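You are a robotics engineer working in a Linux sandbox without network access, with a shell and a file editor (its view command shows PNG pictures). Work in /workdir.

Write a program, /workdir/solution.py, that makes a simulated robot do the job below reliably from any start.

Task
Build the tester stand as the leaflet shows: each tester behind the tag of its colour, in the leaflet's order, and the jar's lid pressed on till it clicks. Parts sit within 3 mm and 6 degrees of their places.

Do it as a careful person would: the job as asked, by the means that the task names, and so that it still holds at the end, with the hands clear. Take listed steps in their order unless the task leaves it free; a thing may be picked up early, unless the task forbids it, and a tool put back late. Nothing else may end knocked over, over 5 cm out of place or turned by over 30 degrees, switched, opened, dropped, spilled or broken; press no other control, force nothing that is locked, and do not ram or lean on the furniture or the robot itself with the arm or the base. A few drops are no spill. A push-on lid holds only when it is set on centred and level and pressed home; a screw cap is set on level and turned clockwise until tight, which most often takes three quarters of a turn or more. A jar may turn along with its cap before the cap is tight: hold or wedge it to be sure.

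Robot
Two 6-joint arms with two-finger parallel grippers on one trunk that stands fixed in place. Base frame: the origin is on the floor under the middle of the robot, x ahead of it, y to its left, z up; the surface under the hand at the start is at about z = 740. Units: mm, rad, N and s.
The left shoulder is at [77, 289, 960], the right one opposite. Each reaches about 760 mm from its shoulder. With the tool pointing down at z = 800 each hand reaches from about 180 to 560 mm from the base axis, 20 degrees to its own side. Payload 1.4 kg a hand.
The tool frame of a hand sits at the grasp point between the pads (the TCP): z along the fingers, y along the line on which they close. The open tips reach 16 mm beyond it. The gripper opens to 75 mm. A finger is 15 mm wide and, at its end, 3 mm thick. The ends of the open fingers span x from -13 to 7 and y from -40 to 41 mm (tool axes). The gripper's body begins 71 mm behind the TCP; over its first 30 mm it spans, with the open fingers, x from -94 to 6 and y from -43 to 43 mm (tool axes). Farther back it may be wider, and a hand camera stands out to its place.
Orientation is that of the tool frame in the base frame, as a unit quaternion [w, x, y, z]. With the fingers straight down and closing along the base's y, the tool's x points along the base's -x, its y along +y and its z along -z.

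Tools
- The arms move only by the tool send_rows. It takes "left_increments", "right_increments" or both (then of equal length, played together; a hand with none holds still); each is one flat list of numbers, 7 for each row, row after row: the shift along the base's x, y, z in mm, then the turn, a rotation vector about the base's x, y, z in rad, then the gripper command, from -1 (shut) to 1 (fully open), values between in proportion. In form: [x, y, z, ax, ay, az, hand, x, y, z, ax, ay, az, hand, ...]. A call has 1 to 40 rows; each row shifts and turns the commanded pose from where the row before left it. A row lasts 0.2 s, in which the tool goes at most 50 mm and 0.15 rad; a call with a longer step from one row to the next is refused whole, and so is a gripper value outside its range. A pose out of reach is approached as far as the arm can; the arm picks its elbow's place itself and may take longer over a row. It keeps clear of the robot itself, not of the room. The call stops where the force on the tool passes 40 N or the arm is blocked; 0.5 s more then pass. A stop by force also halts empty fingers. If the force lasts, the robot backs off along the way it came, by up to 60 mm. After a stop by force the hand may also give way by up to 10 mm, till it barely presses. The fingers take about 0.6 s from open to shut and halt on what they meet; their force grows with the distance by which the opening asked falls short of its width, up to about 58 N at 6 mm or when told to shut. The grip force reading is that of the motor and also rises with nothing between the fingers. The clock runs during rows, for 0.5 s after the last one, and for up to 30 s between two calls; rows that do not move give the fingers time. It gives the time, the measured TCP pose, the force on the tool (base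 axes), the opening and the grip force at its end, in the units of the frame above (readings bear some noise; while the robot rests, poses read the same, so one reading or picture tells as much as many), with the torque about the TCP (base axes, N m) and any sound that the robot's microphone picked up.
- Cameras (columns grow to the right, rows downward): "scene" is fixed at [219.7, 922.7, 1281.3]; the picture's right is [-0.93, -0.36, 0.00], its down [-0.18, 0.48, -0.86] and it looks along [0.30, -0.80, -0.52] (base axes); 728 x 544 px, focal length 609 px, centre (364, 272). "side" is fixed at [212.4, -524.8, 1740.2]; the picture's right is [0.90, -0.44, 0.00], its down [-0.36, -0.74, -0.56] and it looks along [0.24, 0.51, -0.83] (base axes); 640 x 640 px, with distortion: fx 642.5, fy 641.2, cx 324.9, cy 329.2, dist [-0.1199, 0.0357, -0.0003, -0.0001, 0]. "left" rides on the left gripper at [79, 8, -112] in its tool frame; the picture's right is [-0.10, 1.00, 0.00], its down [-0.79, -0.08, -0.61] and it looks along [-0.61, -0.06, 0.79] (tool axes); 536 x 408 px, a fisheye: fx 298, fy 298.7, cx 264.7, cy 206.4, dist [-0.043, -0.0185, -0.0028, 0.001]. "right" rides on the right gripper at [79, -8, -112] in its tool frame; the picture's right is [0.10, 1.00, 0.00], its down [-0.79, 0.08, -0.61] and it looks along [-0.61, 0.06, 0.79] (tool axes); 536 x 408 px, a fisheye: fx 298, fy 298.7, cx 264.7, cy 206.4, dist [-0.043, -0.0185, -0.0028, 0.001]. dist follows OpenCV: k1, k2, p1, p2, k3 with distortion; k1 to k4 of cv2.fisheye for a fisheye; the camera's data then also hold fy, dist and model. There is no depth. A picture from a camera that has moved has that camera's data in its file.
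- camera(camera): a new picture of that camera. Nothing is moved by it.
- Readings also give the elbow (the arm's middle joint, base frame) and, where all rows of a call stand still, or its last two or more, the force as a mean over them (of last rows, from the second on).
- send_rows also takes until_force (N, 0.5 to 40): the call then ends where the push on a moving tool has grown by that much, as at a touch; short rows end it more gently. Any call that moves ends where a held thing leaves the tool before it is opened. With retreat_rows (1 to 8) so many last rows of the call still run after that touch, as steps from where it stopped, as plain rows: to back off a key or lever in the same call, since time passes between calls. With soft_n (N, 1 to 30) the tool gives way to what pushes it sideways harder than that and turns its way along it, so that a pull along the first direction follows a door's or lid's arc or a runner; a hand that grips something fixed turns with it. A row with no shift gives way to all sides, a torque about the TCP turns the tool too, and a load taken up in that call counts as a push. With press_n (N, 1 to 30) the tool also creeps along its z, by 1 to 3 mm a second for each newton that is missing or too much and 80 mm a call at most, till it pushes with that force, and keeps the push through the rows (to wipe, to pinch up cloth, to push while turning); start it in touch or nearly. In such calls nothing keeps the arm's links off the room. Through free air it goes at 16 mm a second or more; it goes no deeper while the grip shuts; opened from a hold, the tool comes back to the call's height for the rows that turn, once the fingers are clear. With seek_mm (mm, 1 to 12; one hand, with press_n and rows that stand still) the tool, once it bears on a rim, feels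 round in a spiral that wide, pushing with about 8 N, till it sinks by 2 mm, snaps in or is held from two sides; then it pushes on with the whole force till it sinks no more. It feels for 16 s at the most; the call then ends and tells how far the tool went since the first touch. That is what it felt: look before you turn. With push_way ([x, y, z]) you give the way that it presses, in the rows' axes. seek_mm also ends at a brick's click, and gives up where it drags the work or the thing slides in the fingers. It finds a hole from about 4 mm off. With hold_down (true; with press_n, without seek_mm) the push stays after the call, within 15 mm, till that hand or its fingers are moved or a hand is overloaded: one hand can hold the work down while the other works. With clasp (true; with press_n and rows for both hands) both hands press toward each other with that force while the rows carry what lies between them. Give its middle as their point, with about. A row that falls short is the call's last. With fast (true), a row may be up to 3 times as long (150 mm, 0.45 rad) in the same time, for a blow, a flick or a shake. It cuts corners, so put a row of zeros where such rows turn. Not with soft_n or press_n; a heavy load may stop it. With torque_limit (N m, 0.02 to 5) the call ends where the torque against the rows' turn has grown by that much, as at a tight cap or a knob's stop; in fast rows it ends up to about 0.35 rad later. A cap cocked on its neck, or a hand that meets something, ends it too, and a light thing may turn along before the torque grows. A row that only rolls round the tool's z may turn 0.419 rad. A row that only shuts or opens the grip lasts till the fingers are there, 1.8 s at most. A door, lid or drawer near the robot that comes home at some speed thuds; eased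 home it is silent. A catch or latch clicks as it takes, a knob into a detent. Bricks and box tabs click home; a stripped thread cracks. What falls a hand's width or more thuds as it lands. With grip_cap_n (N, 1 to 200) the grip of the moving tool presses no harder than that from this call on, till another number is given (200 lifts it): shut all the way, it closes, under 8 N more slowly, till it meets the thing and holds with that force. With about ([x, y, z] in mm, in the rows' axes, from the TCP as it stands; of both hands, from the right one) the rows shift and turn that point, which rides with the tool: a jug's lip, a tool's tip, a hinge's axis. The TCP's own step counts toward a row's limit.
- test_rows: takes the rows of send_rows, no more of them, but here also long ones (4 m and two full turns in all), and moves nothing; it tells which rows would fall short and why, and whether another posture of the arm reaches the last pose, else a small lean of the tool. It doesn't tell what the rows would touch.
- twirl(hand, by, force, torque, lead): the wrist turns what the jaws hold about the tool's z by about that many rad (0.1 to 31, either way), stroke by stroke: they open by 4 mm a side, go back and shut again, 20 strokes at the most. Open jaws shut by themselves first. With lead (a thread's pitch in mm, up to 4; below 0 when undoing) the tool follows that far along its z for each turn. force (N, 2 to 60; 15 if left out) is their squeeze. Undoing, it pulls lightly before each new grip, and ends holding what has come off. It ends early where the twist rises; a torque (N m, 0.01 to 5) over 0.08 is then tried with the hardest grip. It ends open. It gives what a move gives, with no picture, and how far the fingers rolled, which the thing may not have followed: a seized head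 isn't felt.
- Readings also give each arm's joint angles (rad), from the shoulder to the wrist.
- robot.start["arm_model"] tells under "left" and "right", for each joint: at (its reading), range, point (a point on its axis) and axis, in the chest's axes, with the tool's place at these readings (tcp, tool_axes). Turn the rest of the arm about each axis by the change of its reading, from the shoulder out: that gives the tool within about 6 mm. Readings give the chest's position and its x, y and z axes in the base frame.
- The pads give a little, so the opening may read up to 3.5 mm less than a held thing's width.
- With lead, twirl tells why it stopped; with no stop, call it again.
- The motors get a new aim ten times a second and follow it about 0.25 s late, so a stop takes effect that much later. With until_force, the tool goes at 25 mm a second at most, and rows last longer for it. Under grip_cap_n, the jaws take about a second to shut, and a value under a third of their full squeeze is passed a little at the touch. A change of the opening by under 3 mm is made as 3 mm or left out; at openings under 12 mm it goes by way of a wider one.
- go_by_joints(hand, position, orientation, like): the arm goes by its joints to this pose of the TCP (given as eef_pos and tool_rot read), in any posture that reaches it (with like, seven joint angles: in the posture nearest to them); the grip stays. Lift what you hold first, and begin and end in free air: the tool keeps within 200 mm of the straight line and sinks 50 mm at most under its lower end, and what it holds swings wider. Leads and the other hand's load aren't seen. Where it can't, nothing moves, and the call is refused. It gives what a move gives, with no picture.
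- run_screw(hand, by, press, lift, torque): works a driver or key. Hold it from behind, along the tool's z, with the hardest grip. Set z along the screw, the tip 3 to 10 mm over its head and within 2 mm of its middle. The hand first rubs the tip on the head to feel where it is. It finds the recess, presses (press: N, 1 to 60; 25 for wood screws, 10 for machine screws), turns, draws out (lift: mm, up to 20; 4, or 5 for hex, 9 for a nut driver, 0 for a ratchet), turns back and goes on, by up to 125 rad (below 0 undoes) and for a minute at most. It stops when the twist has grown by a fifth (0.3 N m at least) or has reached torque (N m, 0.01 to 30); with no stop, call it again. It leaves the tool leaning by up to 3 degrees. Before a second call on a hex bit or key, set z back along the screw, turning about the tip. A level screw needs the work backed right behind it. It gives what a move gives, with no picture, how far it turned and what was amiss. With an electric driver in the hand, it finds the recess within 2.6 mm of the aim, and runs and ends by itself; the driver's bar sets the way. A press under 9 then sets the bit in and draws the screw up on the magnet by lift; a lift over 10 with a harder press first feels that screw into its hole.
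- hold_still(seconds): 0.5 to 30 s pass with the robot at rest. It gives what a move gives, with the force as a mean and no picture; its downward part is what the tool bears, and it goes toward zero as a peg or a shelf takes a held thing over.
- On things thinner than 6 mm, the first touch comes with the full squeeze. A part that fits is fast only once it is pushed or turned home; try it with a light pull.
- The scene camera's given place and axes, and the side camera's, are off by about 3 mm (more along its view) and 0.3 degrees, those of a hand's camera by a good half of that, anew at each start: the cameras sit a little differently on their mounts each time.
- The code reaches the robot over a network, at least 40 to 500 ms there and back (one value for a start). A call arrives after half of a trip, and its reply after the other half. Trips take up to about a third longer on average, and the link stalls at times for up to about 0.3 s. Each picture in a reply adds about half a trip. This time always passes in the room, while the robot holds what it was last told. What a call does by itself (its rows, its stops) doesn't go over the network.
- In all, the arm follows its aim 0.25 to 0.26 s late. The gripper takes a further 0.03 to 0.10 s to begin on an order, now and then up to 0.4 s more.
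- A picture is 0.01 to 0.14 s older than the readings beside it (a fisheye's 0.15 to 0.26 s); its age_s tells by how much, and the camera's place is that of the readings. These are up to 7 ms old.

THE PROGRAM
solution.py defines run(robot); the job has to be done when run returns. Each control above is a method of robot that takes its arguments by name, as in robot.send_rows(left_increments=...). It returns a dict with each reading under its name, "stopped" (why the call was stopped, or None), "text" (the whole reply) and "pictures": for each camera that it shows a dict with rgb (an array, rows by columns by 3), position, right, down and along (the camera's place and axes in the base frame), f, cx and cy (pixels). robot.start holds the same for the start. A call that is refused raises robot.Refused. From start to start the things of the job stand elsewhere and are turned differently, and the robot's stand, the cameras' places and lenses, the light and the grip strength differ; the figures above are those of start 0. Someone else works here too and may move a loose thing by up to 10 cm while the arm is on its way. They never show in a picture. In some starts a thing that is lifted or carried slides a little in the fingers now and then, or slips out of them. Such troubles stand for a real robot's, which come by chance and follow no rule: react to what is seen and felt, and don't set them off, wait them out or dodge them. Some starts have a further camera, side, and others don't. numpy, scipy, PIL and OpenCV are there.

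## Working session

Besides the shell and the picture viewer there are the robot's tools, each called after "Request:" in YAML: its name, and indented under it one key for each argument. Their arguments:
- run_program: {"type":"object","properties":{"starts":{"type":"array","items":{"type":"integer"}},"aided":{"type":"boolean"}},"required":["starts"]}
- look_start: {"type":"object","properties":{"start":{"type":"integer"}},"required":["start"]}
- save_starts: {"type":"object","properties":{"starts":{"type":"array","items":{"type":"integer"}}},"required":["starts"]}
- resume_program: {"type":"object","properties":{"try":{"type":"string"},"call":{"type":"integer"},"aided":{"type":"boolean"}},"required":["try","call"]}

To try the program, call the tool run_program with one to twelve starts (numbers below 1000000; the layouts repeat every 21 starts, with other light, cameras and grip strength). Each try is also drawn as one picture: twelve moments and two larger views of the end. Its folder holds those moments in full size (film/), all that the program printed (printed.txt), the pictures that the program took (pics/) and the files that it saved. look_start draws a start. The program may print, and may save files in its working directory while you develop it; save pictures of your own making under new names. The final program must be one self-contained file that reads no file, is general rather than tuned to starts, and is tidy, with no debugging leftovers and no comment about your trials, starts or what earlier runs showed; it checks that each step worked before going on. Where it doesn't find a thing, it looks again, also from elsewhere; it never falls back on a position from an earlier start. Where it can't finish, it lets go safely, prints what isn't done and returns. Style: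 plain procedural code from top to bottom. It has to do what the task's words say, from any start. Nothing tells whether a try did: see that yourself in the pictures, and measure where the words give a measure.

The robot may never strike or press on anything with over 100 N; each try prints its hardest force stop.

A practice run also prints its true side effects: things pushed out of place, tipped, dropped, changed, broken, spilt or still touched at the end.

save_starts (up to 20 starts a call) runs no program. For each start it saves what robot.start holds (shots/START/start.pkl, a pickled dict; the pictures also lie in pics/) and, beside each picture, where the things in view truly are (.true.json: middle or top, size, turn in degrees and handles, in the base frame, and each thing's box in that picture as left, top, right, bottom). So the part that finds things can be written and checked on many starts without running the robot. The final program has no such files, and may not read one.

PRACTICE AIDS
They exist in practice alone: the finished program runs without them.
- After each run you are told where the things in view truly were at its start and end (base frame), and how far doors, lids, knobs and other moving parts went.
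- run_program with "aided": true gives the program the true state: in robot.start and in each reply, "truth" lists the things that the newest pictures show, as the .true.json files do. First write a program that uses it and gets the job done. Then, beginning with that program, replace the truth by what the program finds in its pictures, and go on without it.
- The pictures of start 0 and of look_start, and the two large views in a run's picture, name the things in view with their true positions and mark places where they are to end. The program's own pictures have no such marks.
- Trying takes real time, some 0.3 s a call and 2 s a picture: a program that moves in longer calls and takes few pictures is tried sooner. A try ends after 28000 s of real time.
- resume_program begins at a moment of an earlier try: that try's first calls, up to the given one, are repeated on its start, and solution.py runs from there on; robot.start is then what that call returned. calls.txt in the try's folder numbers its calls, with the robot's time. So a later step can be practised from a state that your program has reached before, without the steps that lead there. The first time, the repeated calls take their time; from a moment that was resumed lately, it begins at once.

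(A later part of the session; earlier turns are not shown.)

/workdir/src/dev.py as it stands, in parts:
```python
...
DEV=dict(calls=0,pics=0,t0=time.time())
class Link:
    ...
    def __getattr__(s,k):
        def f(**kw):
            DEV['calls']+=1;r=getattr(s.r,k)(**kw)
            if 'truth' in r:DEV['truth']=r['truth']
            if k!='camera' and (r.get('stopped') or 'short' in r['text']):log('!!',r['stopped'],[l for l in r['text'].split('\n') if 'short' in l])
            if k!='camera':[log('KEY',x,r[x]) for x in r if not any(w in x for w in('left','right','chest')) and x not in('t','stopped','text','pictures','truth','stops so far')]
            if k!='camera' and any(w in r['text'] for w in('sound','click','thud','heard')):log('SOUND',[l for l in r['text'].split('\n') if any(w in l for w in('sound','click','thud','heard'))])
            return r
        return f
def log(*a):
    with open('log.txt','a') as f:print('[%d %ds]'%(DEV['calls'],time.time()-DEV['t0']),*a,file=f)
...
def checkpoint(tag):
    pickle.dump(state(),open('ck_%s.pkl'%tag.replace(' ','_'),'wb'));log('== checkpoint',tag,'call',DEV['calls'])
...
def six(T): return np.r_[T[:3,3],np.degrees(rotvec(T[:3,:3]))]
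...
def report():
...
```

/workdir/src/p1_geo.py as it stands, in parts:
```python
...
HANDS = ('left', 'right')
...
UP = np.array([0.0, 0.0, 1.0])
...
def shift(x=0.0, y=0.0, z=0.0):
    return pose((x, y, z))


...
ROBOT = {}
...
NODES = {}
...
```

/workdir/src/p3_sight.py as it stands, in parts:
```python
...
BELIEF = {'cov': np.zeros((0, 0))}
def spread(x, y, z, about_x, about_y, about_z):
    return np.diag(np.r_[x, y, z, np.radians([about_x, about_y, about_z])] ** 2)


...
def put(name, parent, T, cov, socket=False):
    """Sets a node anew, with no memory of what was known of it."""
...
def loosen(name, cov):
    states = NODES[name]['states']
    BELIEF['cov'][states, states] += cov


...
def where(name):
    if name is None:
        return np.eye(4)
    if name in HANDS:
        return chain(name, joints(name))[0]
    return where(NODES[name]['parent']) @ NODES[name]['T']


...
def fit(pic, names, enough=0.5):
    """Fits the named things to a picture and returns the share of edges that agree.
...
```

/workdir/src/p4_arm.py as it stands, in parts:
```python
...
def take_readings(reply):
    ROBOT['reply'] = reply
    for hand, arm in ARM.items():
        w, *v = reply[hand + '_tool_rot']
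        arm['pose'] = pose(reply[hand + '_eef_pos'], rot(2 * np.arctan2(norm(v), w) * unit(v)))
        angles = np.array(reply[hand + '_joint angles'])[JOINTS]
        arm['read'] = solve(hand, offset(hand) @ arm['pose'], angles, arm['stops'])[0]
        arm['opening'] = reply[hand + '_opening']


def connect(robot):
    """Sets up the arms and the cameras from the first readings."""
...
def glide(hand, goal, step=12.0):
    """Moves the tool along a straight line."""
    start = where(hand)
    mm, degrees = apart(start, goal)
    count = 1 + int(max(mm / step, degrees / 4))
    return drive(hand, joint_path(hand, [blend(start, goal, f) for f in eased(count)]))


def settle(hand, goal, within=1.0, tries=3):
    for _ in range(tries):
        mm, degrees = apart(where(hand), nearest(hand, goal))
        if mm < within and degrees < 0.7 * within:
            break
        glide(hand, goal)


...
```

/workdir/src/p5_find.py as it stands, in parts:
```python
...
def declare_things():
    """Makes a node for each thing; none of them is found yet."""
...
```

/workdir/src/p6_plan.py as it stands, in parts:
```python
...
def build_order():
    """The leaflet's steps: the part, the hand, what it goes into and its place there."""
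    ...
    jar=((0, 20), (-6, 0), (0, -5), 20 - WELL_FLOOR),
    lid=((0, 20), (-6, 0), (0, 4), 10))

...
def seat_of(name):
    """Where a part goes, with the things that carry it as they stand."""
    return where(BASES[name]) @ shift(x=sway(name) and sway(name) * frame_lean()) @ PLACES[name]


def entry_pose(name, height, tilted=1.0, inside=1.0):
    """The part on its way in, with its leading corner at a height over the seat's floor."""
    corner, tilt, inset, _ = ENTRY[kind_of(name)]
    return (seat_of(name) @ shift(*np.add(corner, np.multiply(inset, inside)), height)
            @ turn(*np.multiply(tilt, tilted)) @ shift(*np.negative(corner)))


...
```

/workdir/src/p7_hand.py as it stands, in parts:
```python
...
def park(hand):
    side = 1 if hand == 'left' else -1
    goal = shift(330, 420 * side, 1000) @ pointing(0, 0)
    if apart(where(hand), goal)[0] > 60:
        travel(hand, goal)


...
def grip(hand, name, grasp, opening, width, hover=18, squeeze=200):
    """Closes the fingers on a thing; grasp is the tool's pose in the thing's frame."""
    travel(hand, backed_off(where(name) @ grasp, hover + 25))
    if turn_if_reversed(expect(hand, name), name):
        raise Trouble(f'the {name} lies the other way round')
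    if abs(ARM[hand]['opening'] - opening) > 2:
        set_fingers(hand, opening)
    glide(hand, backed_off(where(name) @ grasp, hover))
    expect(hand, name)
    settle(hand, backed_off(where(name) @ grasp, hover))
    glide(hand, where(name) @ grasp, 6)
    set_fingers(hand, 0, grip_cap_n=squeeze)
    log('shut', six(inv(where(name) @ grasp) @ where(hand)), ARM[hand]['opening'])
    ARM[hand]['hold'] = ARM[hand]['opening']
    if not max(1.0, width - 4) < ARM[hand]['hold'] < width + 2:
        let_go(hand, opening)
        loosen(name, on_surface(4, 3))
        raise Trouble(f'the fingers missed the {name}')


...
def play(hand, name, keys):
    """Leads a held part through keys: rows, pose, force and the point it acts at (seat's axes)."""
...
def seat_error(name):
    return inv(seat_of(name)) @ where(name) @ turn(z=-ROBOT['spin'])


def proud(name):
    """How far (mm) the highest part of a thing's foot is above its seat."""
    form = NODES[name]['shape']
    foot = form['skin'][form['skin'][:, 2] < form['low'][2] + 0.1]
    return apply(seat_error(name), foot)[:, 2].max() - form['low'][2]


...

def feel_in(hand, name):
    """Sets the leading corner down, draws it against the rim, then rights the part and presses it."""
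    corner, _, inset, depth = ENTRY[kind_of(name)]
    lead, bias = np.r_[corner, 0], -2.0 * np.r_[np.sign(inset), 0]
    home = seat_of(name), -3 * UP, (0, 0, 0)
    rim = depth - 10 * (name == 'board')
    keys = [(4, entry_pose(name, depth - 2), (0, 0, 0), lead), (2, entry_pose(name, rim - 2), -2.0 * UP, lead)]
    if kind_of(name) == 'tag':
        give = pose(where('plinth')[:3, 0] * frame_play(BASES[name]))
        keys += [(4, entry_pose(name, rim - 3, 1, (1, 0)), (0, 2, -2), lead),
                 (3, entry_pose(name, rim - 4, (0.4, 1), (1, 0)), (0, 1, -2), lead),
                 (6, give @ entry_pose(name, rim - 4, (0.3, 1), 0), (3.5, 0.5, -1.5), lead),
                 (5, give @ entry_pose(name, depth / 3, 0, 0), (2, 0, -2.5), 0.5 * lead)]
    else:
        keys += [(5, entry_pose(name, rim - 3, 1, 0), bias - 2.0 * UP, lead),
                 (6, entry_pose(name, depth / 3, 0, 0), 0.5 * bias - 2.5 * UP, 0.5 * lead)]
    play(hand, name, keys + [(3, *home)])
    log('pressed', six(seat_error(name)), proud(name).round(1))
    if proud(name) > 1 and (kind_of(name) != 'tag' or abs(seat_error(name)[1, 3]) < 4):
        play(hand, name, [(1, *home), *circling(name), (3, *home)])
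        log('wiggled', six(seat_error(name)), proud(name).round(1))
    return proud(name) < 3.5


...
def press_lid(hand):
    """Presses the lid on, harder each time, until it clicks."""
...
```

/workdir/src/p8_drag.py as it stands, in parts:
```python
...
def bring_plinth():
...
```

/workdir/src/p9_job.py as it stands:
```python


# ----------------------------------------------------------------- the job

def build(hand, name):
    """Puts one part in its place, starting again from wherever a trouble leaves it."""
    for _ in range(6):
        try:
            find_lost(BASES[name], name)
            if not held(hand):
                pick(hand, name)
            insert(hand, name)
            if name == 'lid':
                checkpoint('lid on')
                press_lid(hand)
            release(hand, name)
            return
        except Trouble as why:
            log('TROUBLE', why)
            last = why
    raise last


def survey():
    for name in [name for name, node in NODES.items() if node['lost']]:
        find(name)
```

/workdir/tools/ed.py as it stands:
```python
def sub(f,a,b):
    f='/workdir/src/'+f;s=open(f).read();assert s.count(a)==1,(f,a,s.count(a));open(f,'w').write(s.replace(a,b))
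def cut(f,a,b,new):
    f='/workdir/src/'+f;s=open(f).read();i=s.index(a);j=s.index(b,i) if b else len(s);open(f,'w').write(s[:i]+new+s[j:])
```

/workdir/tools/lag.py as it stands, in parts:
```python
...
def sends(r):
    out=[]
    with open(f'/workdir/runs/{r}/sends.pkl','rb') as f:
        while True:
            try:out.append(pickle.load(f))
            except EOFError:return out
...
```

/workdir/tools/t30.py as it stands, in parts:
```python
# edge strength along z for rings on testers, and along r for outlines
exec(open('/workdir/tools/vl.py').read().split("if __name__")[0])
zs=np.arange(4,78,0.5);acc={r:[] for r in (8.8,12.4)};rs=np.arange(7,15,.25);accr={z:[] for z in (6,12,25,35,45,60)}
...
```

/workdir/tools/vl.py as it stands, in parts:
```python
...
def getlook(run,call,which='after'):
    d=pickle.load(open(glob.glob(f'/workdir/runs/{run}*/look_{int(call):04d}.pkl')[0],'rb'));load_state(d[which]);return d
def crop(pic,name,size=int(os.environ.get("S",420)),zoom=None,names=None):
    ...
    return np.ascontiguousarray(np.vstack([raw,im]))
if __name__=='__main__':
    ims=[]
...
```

View /workdir/viz/v.png

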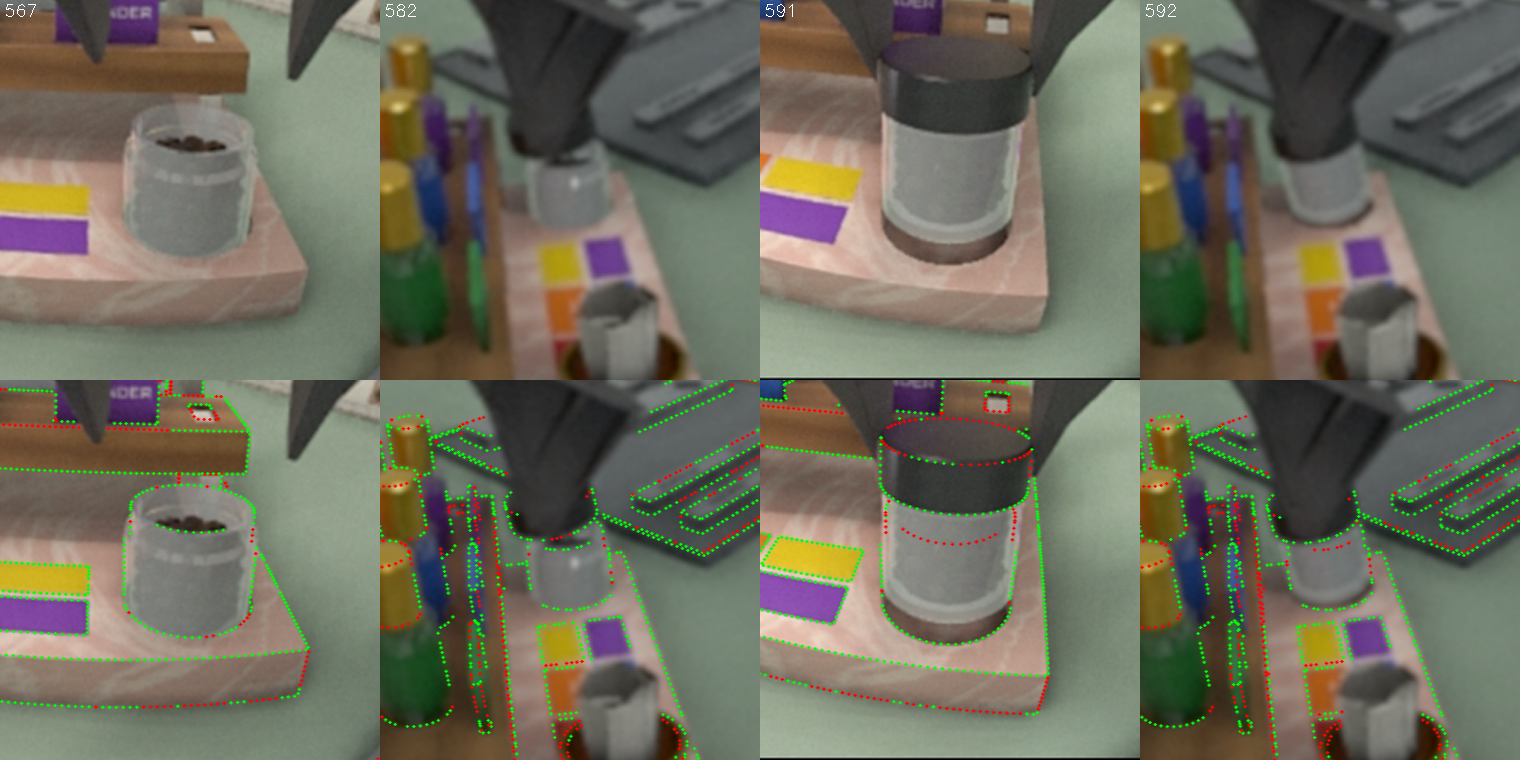

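```bash
cd /workdir && grep -h "KEY" runs/021_start10/log.txt | grep -v "stops so far" | head -3; cat > tools/ts.py <<'EOF'
# ts.py RUN from to : sends: command minus final reading (mrad) per joint, and move made
import pickle,sys,glob,numpy as np
np.set_printoptions(precision=0,suppress=True,linewidth=200)
f=open(glob.glob(f'/workdir/runs/{sys.argv[1]}*/sends.pkl')[0],'rb')
while True:
    try:d=pickle.load(f)
    except EOFError:break
    if int(sys.argv[2])<=d['call']<=int(sys.argv[3]):print(d['call'],d['hand'][0],d['by'][:7],len(d['cmd']),'moved',(1000*(d['q1']-d['q0'])).round().astype(int),'cmd-read',(1000*(d['cmd'][-1]-d['q1'])).round().astype(int),'F',np.array(d['force']))
EOF
python tools/ts.py 021_start10 452 471; python tools/ts.py 021_start10 488 497
```

```text
[586 656s] KEY heard snap
452 r travel 28 moved [-970  256 -264    6    2  -26] cmd-read [-5 11  6  1 -6  0] F [-3.  0. -0.]
454 r glide 3 moved [ -2  60   7 -57  -3   5] cmd-read [ -4  11  19 -15  -7   5] F [-1.  0.  0.]
456 r glide 1 moved [-1 -4  1 17 -2 -6] cmd-read [ -4  -5  12 -13  -5  -3] F [ 0. -0. -1.]
457 r glide 1 moved [  1   2  -4 -14   0   5] cmd-read [ -1  11   9 -21   4   3] F [-3. -0.  1.]
458 r glide 1 moved [-2  5 -2  3  1 -2] cmd-read [-3  7 27 -6  3 -6] F [1. 0. 1.]
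459 r glide 5 moved [  1  64 -15 -47  -2   0] cmd-read [ -1   7  13 -29   5  -6] F [-3.  0.  0.]
460 r grip 3 moved [ 1 -1  1 -1  3  2] cmd-read [ -1  -9  17 -14   0  -2] F [ 0. -0.  0.]
461 r let_go 3 moved [ 0  0  0  0 -3 -1] cmd-read [  0 -10  18 -16   5   1] F [1. 0. 0.]
462 r glide 7 moved [  -1 -107   13  100    2    1] cmd-read [  1 -33  26  -8   1  -1] F [-2.  0. -1.]
463 r travel 2 moved [-3 -5  1  2 -1 -2] cmd-read [ -2 -37  30 -17   4  -5] F [ 1.  1. -1.]
465 r glide 2 moved [  4  45  -8 -56  -1  -4] cmd-read [  1   7  15 -17   3  -3] F [1. 0. 0.]
467 r glide 1 moved [-2  1 19  9 -7  0] cmd-read [ 3  8 13 -5  0  2] F [ 3. -1.  0.]
468 r glide 1 moved [  4   2 -14  -2   6   2] cmd-read [  3   7   8 -11  11   5] F [-4. -0.  1.]
469 r glide 5 moved [ -1  60 -27 -49   0  -1] cmd-read [  1  13  20 -22   3   1] F [-2.  1.  1.]
470 r grip 3 moved [-1 -4  4 -3  0  1] cmd-read [  1  -7  14 -11   4  -1] F [-2.  0.  1.]
471 r glide 6 moved [  0 -23 -59  76  -1  -2] cmd-read [  0 -34   9  -1   5   2] F [ 2.  1. -1.]
488 r travel 13 moved [-591  154  -58  -69    9  -10] cmd-read [ -1  10   3 -13   8   3] F [-2. -1.  0.]
490 r glide 3 moved [ -4  58   4 -49 -10   2] cmd-read [ -2   9  19 -21  -2   8] F [-0. -1.  0.]
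492 r glide 1 moved [-1 -2  0 -6 -3 -2] cmd-read [ -1  -7  21 -22  -1  -1] F [ 3.  1. -1.]
493 r glide 1 moved [  1   2   8 -14   1   0] cmd-read [ 1 10 15 -9 12  3] F [-2. -1.  0.]
494 r glide 1 moved [  0  -2 -10  16   0   1] cmd-read [ 0 -7 10 -6  6  2] F [-1.  0.  0.]
495 r glide 5 moved [ -1  66  -5 -63   2   0] cmd-read [ -2  12   9 -20   3  -3] F [0. 0. 1.]
496 r grip 3 moved [ 2 -2 -7  4  0  2] cmd-read [ -1  -7  21 -14   5   0] F [ 1. -0.  0.]
497 r glide 6 moved [  1 -37 -34  76   2  -1] cmd-read [  0 -28  -7  -2   3   3] F [-0. -0. -1.]
```

```bash
cd /workdir && cat > tools/t31.py <<'EOF'
exec(open('/workdir/tools/vl.py').read().split("if __name__")[0])
for c in (541,542,556,558,559,566,567,582):
  for n in ('cup','jar'):
    d=getlook('021_start10',c);pic=dict(d['pic'])
    if NODES[n]['parent']!='plinth':continue
    loosen(n,spread(.3,.3,3,.3,.3,.1));sh=fit(pic,[n]);A=NODES[n]['states']
    if sh>0:print(c,n,round(sh,2),NODES[n]['T'][:3,3],np.sqrt(BELIEF['cov'][A,A][2,2]).round(2))
for c in (591,601,611,621):
    d=getlook('021_start10',c);pic=dict(d['pic']);NODES['lid']['T']=NODES['lid']['T'].copy()
    put('jar','lid',shift(z=-34),spread(.3,.3,3,.3,.3,.1));sh=fit(pic,['jar','lid']);print(c,round(sh,2),NODES['jar']['T'][:3,3])
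    if c==591:im=crop(pic,'jar',zoom=200)
d=getlook('021_start10',542);a=crop(dict(d['pic']),'cup',zoom=260)
d=getlook('021_start10',548);b=crop(dict(d['pic']),'jar',zoom=200)
d=getlook('021_start10',572);e=crop(dict(d['pic']),'lid',zoom=200)
cv2.imwrite('viz/v.png',np.hstack([im,a,b,e]))
EOF
ls runs/021_start10/look_054*; S=380 python tools/t31.py
```

```text
runs/021_start10/look_0541.pkl
runs/021_start10/look_0542.pkl
runs/021_start10/look_0544.pkl
runs/021_start10/look_0547.pkl
541 cup 0.96 [-84.09 -64.92  10.56] 0.83
542 cup 0.88 [-83.98 -64.95  11.01] 0.7
556 cup 1.0 [-84.24 -65.1   10.71] 0.53
558 cup 0.91 [-84.23 -65.09  10.7 ] 0.51
559 cup 0.89 [-84.14 -65.19  10.77] 1.08
566 cup 0.89 [-84.15 -65.19  10.83] 1.06
566 jar 0.84 [ 84.06 -64.93  10.75] 0.86
567 cup 0.99 [-84.13 -65.04  10.77] 0.49
567 jar 0.97 [ 83.61 -64.81  10.48] 0.53
582 cup 0.86 [-84.2  -65.35  10.99] 1.08
582 jar 0.93 [ 83.65 -64.71  11.19] 0.82
591 0.88 [  0.04  -0.04 -36.11]
601 0.8 [  0.03  -0.01 -35.94]
611 0.97 [  0.03  -0.14 -35.83]
621 0.9 [  0.03  -0.16 -35.91]Traceback (most recent call last):
  File "/workdir/tools/t31.py", line 13, in <module>
    d=getlook('021_start10',548);b=crop(dict(d['pic']),'jar',zoom=200)
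  File "<string>", line 4, in getlook
IndexError: list index out of range
```

```bash
cd /workdir && df -h . | tail -1; du -sh runs; du -sh runs/021_start10 runs/021_start10/pics; ls runs/021_start10/pics | head -8;  ls runs/021_start10/pics | wc -l; ls runs/021_start10/look_* | wc -l; ls -la runs/021_start10/look_0203.pkl; nproc; free -g | head -2; grep -c camera runs/021_start10/calls.txt; head -5 runs/021_start10/calls.txt
```

```text
/dev/vda        252G  3.3G   78G   5% /
1.5G	runs
227M	runs/021_start10
233_left.json
233_left.png
235_right.json
235_right.png
238_right.json
238_right.png
249_right.json
249_right.png
298
146
-rw-r--r-- 1 agent agent 1233784 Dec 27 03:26 runs/021_start10/look_0203.pkl
2
               total        used        free      shared  buff/cache   available
Mem:               3           0           3           0           0           3
211
1 0.3 s camera
2 1.4 s camera
3 3.4 s camera
4 12.2 s send_rows
5 12.3 s camera
```

```bash
cd /workdir && grep -n "WELL_FLOOR\|shift(z=32)\|69 - tilt" src/*.py | cut -c1-160; grep -n "heard" src/p*.py; sed -n '/^def insert/,/^def sits/p' src/p7_hand.py
```

```text
src/p6_plan.py:5:SLOT_FLOOR, WELL_FLOOR, TAG_FLOOR, TESTER_FLOOR = 8.0, 10.0, 7.0, 4.0
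src/p6_plan.py:18:    return jobs + [('cup', 'left', 'plinth', shift(-84, -65, WELL_FLOOR)),
src/p6_plan.py:19:                   ('jar', 'right', 'plinth', shift(84, -65, WELL_FLOOR)),
src/p6_plan.py:20:                   ('lid', 'right', 'jar', shift(z=32))]
src/p6_plan.py:37:    cup=((20, 0), (0, 6), (-5, 0), 20 - WELL_FLOOR),
src/p6_plan.py:38:    jar=((0, 20), (-6, 0), (0, -5), 20 - WELL_FLOOR),
src/p6_plan.py:87:        return [(shift(z=69 - tilt / 12) @ pointing(0, tilt), abs(tilt - 25) / 10) for tilt in range(0, 51, 10)]
src/p7_hand.py:213:        heard = ROBOT['reply']['text']
src/p7_hand.py:215:        if 'click' in heard:
def insert(hand, name):
    depth, skin_points = ENTRY[kind_of(name)][3], NODES[name]['shape']['skin']
    ROBOT['spin'] = placing(hand, name, inv(NODES[name]['T']))[1]
    hover = entry_pose(name, depth + 6)
    watch(other(hand), apply(hover, skin_points[skin_points[:, 2] < 20]),
          [tool_for(name, shift(z=z) @ hover) for z in (-depth, 40)])
    above = tool_for(name, shift(z=25) @ hover)
    travel(hand, above if solve(hand, above)[1] < 1 else shift(z=-13) @ above)
    loosen(name, spread(0.5, 0.5, 0.5, 0.5, 0.5, 0.5))
    look(hand, name, SHIFTS)
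    for _ in range(3):
        aim(hand, name, depth + 5)
        checkpoint(name + ' aim')
        if feel_in(hand, name):
            play(hand, name, [(4, ideal_seat(name) @ shift(z=seat_error(name)[2, 3]), -0.5 * UP, (0, 0, 0))])
            return
        set_fingers(hand, 0)
        glide(hand, shift(z=depth + 6 - seat_error(name)[2, 3]) @ where(hand), 5)
        unsteady_frame(2)
        loosen(name, spread(0.5, 0.5, 0.5, 0.5, 0.5, 0.5))
    raise Trouble(f'the {name} does not go in')


def press_lid(hand):
    """Presses the lid on, harder each time, until it clicks."""
    for force in (14, 24, 33):
        here = where('lid') @ turn(z=-ROBOT['spin'])
        level = seat_of('lid') @ shift(z=seat_error('lid')[2, 3])
        play(hand, 'lid', [(6, level, -force * UP, (0, 0, 0)), (4, level, -force * UP, (0, 0, 0))])
        heard = ROBOT['reply']['text']
        log('press', force, six(seat_error('lid')), ROBOT['reply'][hand + '_contact_force'])
        if 'click' in heard:
            return
    raise Trouble('the lid does not click')


def sits(hand, name):
```

```bash
cd /workdir && cat > /tmp/e4.py <<'EOF'
exec(open('/workdir/tools/ed.py').read())
sub('p6_plan.py',"8.0, 10.0, 7.0, 4.0","8.0, 11.0, 7.0, 4.0")
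sub('p6_plan.py',"shift(z=32))]","shift(z=36))]")
sub('p6_plan.py',"lid=((0, 20), (-6, 0), (0, 4), 10))","lid=((0, 20), (-6, 0), (0, 4), 6))")
sub('p6_plan.py',"shift(z=69 - tilt / 12)","shift(z=min(71, 76 - tilt / 6))")
cut('p7_hand.py',"def press_lid","def sits","")
sub('p7_hand.py',"def feel_in",'''def press_lid(hand):
    """Presses the lid on, harder each time, and returns whether it has clicked."""
    for force in (10, 18, 26, 33):
        if ROBOT['clicked']:
            break
        level = seat_of('lid') @ shift(z=seat_error('lid')[2, 3]), -force * UP, (0, 0, 0)
        play(hand, 'lid', [(6, *level), (4, *level)])
        log('press', force, six(seat_error('lid')), ROBOT['reply'][hand + '_contact_force'])
    return ROBOT['clicked']


def feel_in''')
sub('p7_hand.py',"""    if proud(name) > 1 and (kind_of""","""    if name == 'lid':
        return press_lid(hand)
    if proud(name) > 1 and (kind_of""")
sub('p7_hand.py',"""    hover = entry_pose(name, depth + 6)
""","""    hover, ROBOT['clicked'] = entry_pose(name, depth + 6), False
""")
sub('p4_arm.py',"""    ROBOT['reply'] = reply
""","""    ROBOT['reply'] = reply
    if any(sound in str(reply.get('heard')) for sound in ('snap', 'click')):
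        ROBOT['clicked'] = True
""")
sub('p7_hand.py',"""    glide(hand, where(name) @ grasp, 6)
""","""    glide(hand, where(name) @ grasp, 6)
    settle(hand, where(name) @ grasp, 3.5, 2)
""")
sub('p9_job.py',"""            if name == 'lid':
                checkpoint('lid on')
                press_lid(hand)
""","")
sub('dev.py',"""            if k!='camera' and any(w in r['text'] for w in('sound','click','thud','heard')):log('SOUND',[l for l in r['text'].split('\\n') if any(w in l for w in('sound','click','thud','heard'))])
""","""            if k=='camera' and 'heard' in r:log('SOUND',r['heard'])
""")
EOF
python /tmp/e4.py && cat > dev/r5.py <<'EOF'
def run(robot):
    DEV['start truth']=robot.start.get('truth')
    connect(Link(robot));declare_things()
    try:
        survey();report();checkpoint('found')
        bring_plinth();checkpoint('dragged')
        for name,hand,_,_ in build_order():
            build(hand,name);checkpoint(name)
        for hand in HANDS:park(hand)
        log('ALL DONE');print('all done',DEV['calls'])
    except Trouble as e:log('GAVE UP',e);print('gave up',e)
    except Exception:
        import traceback;log('CRASH',traceback.format_exc());print('crash')
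EOF
./b.sh dev/r5.py
```

```text
(no output)
```

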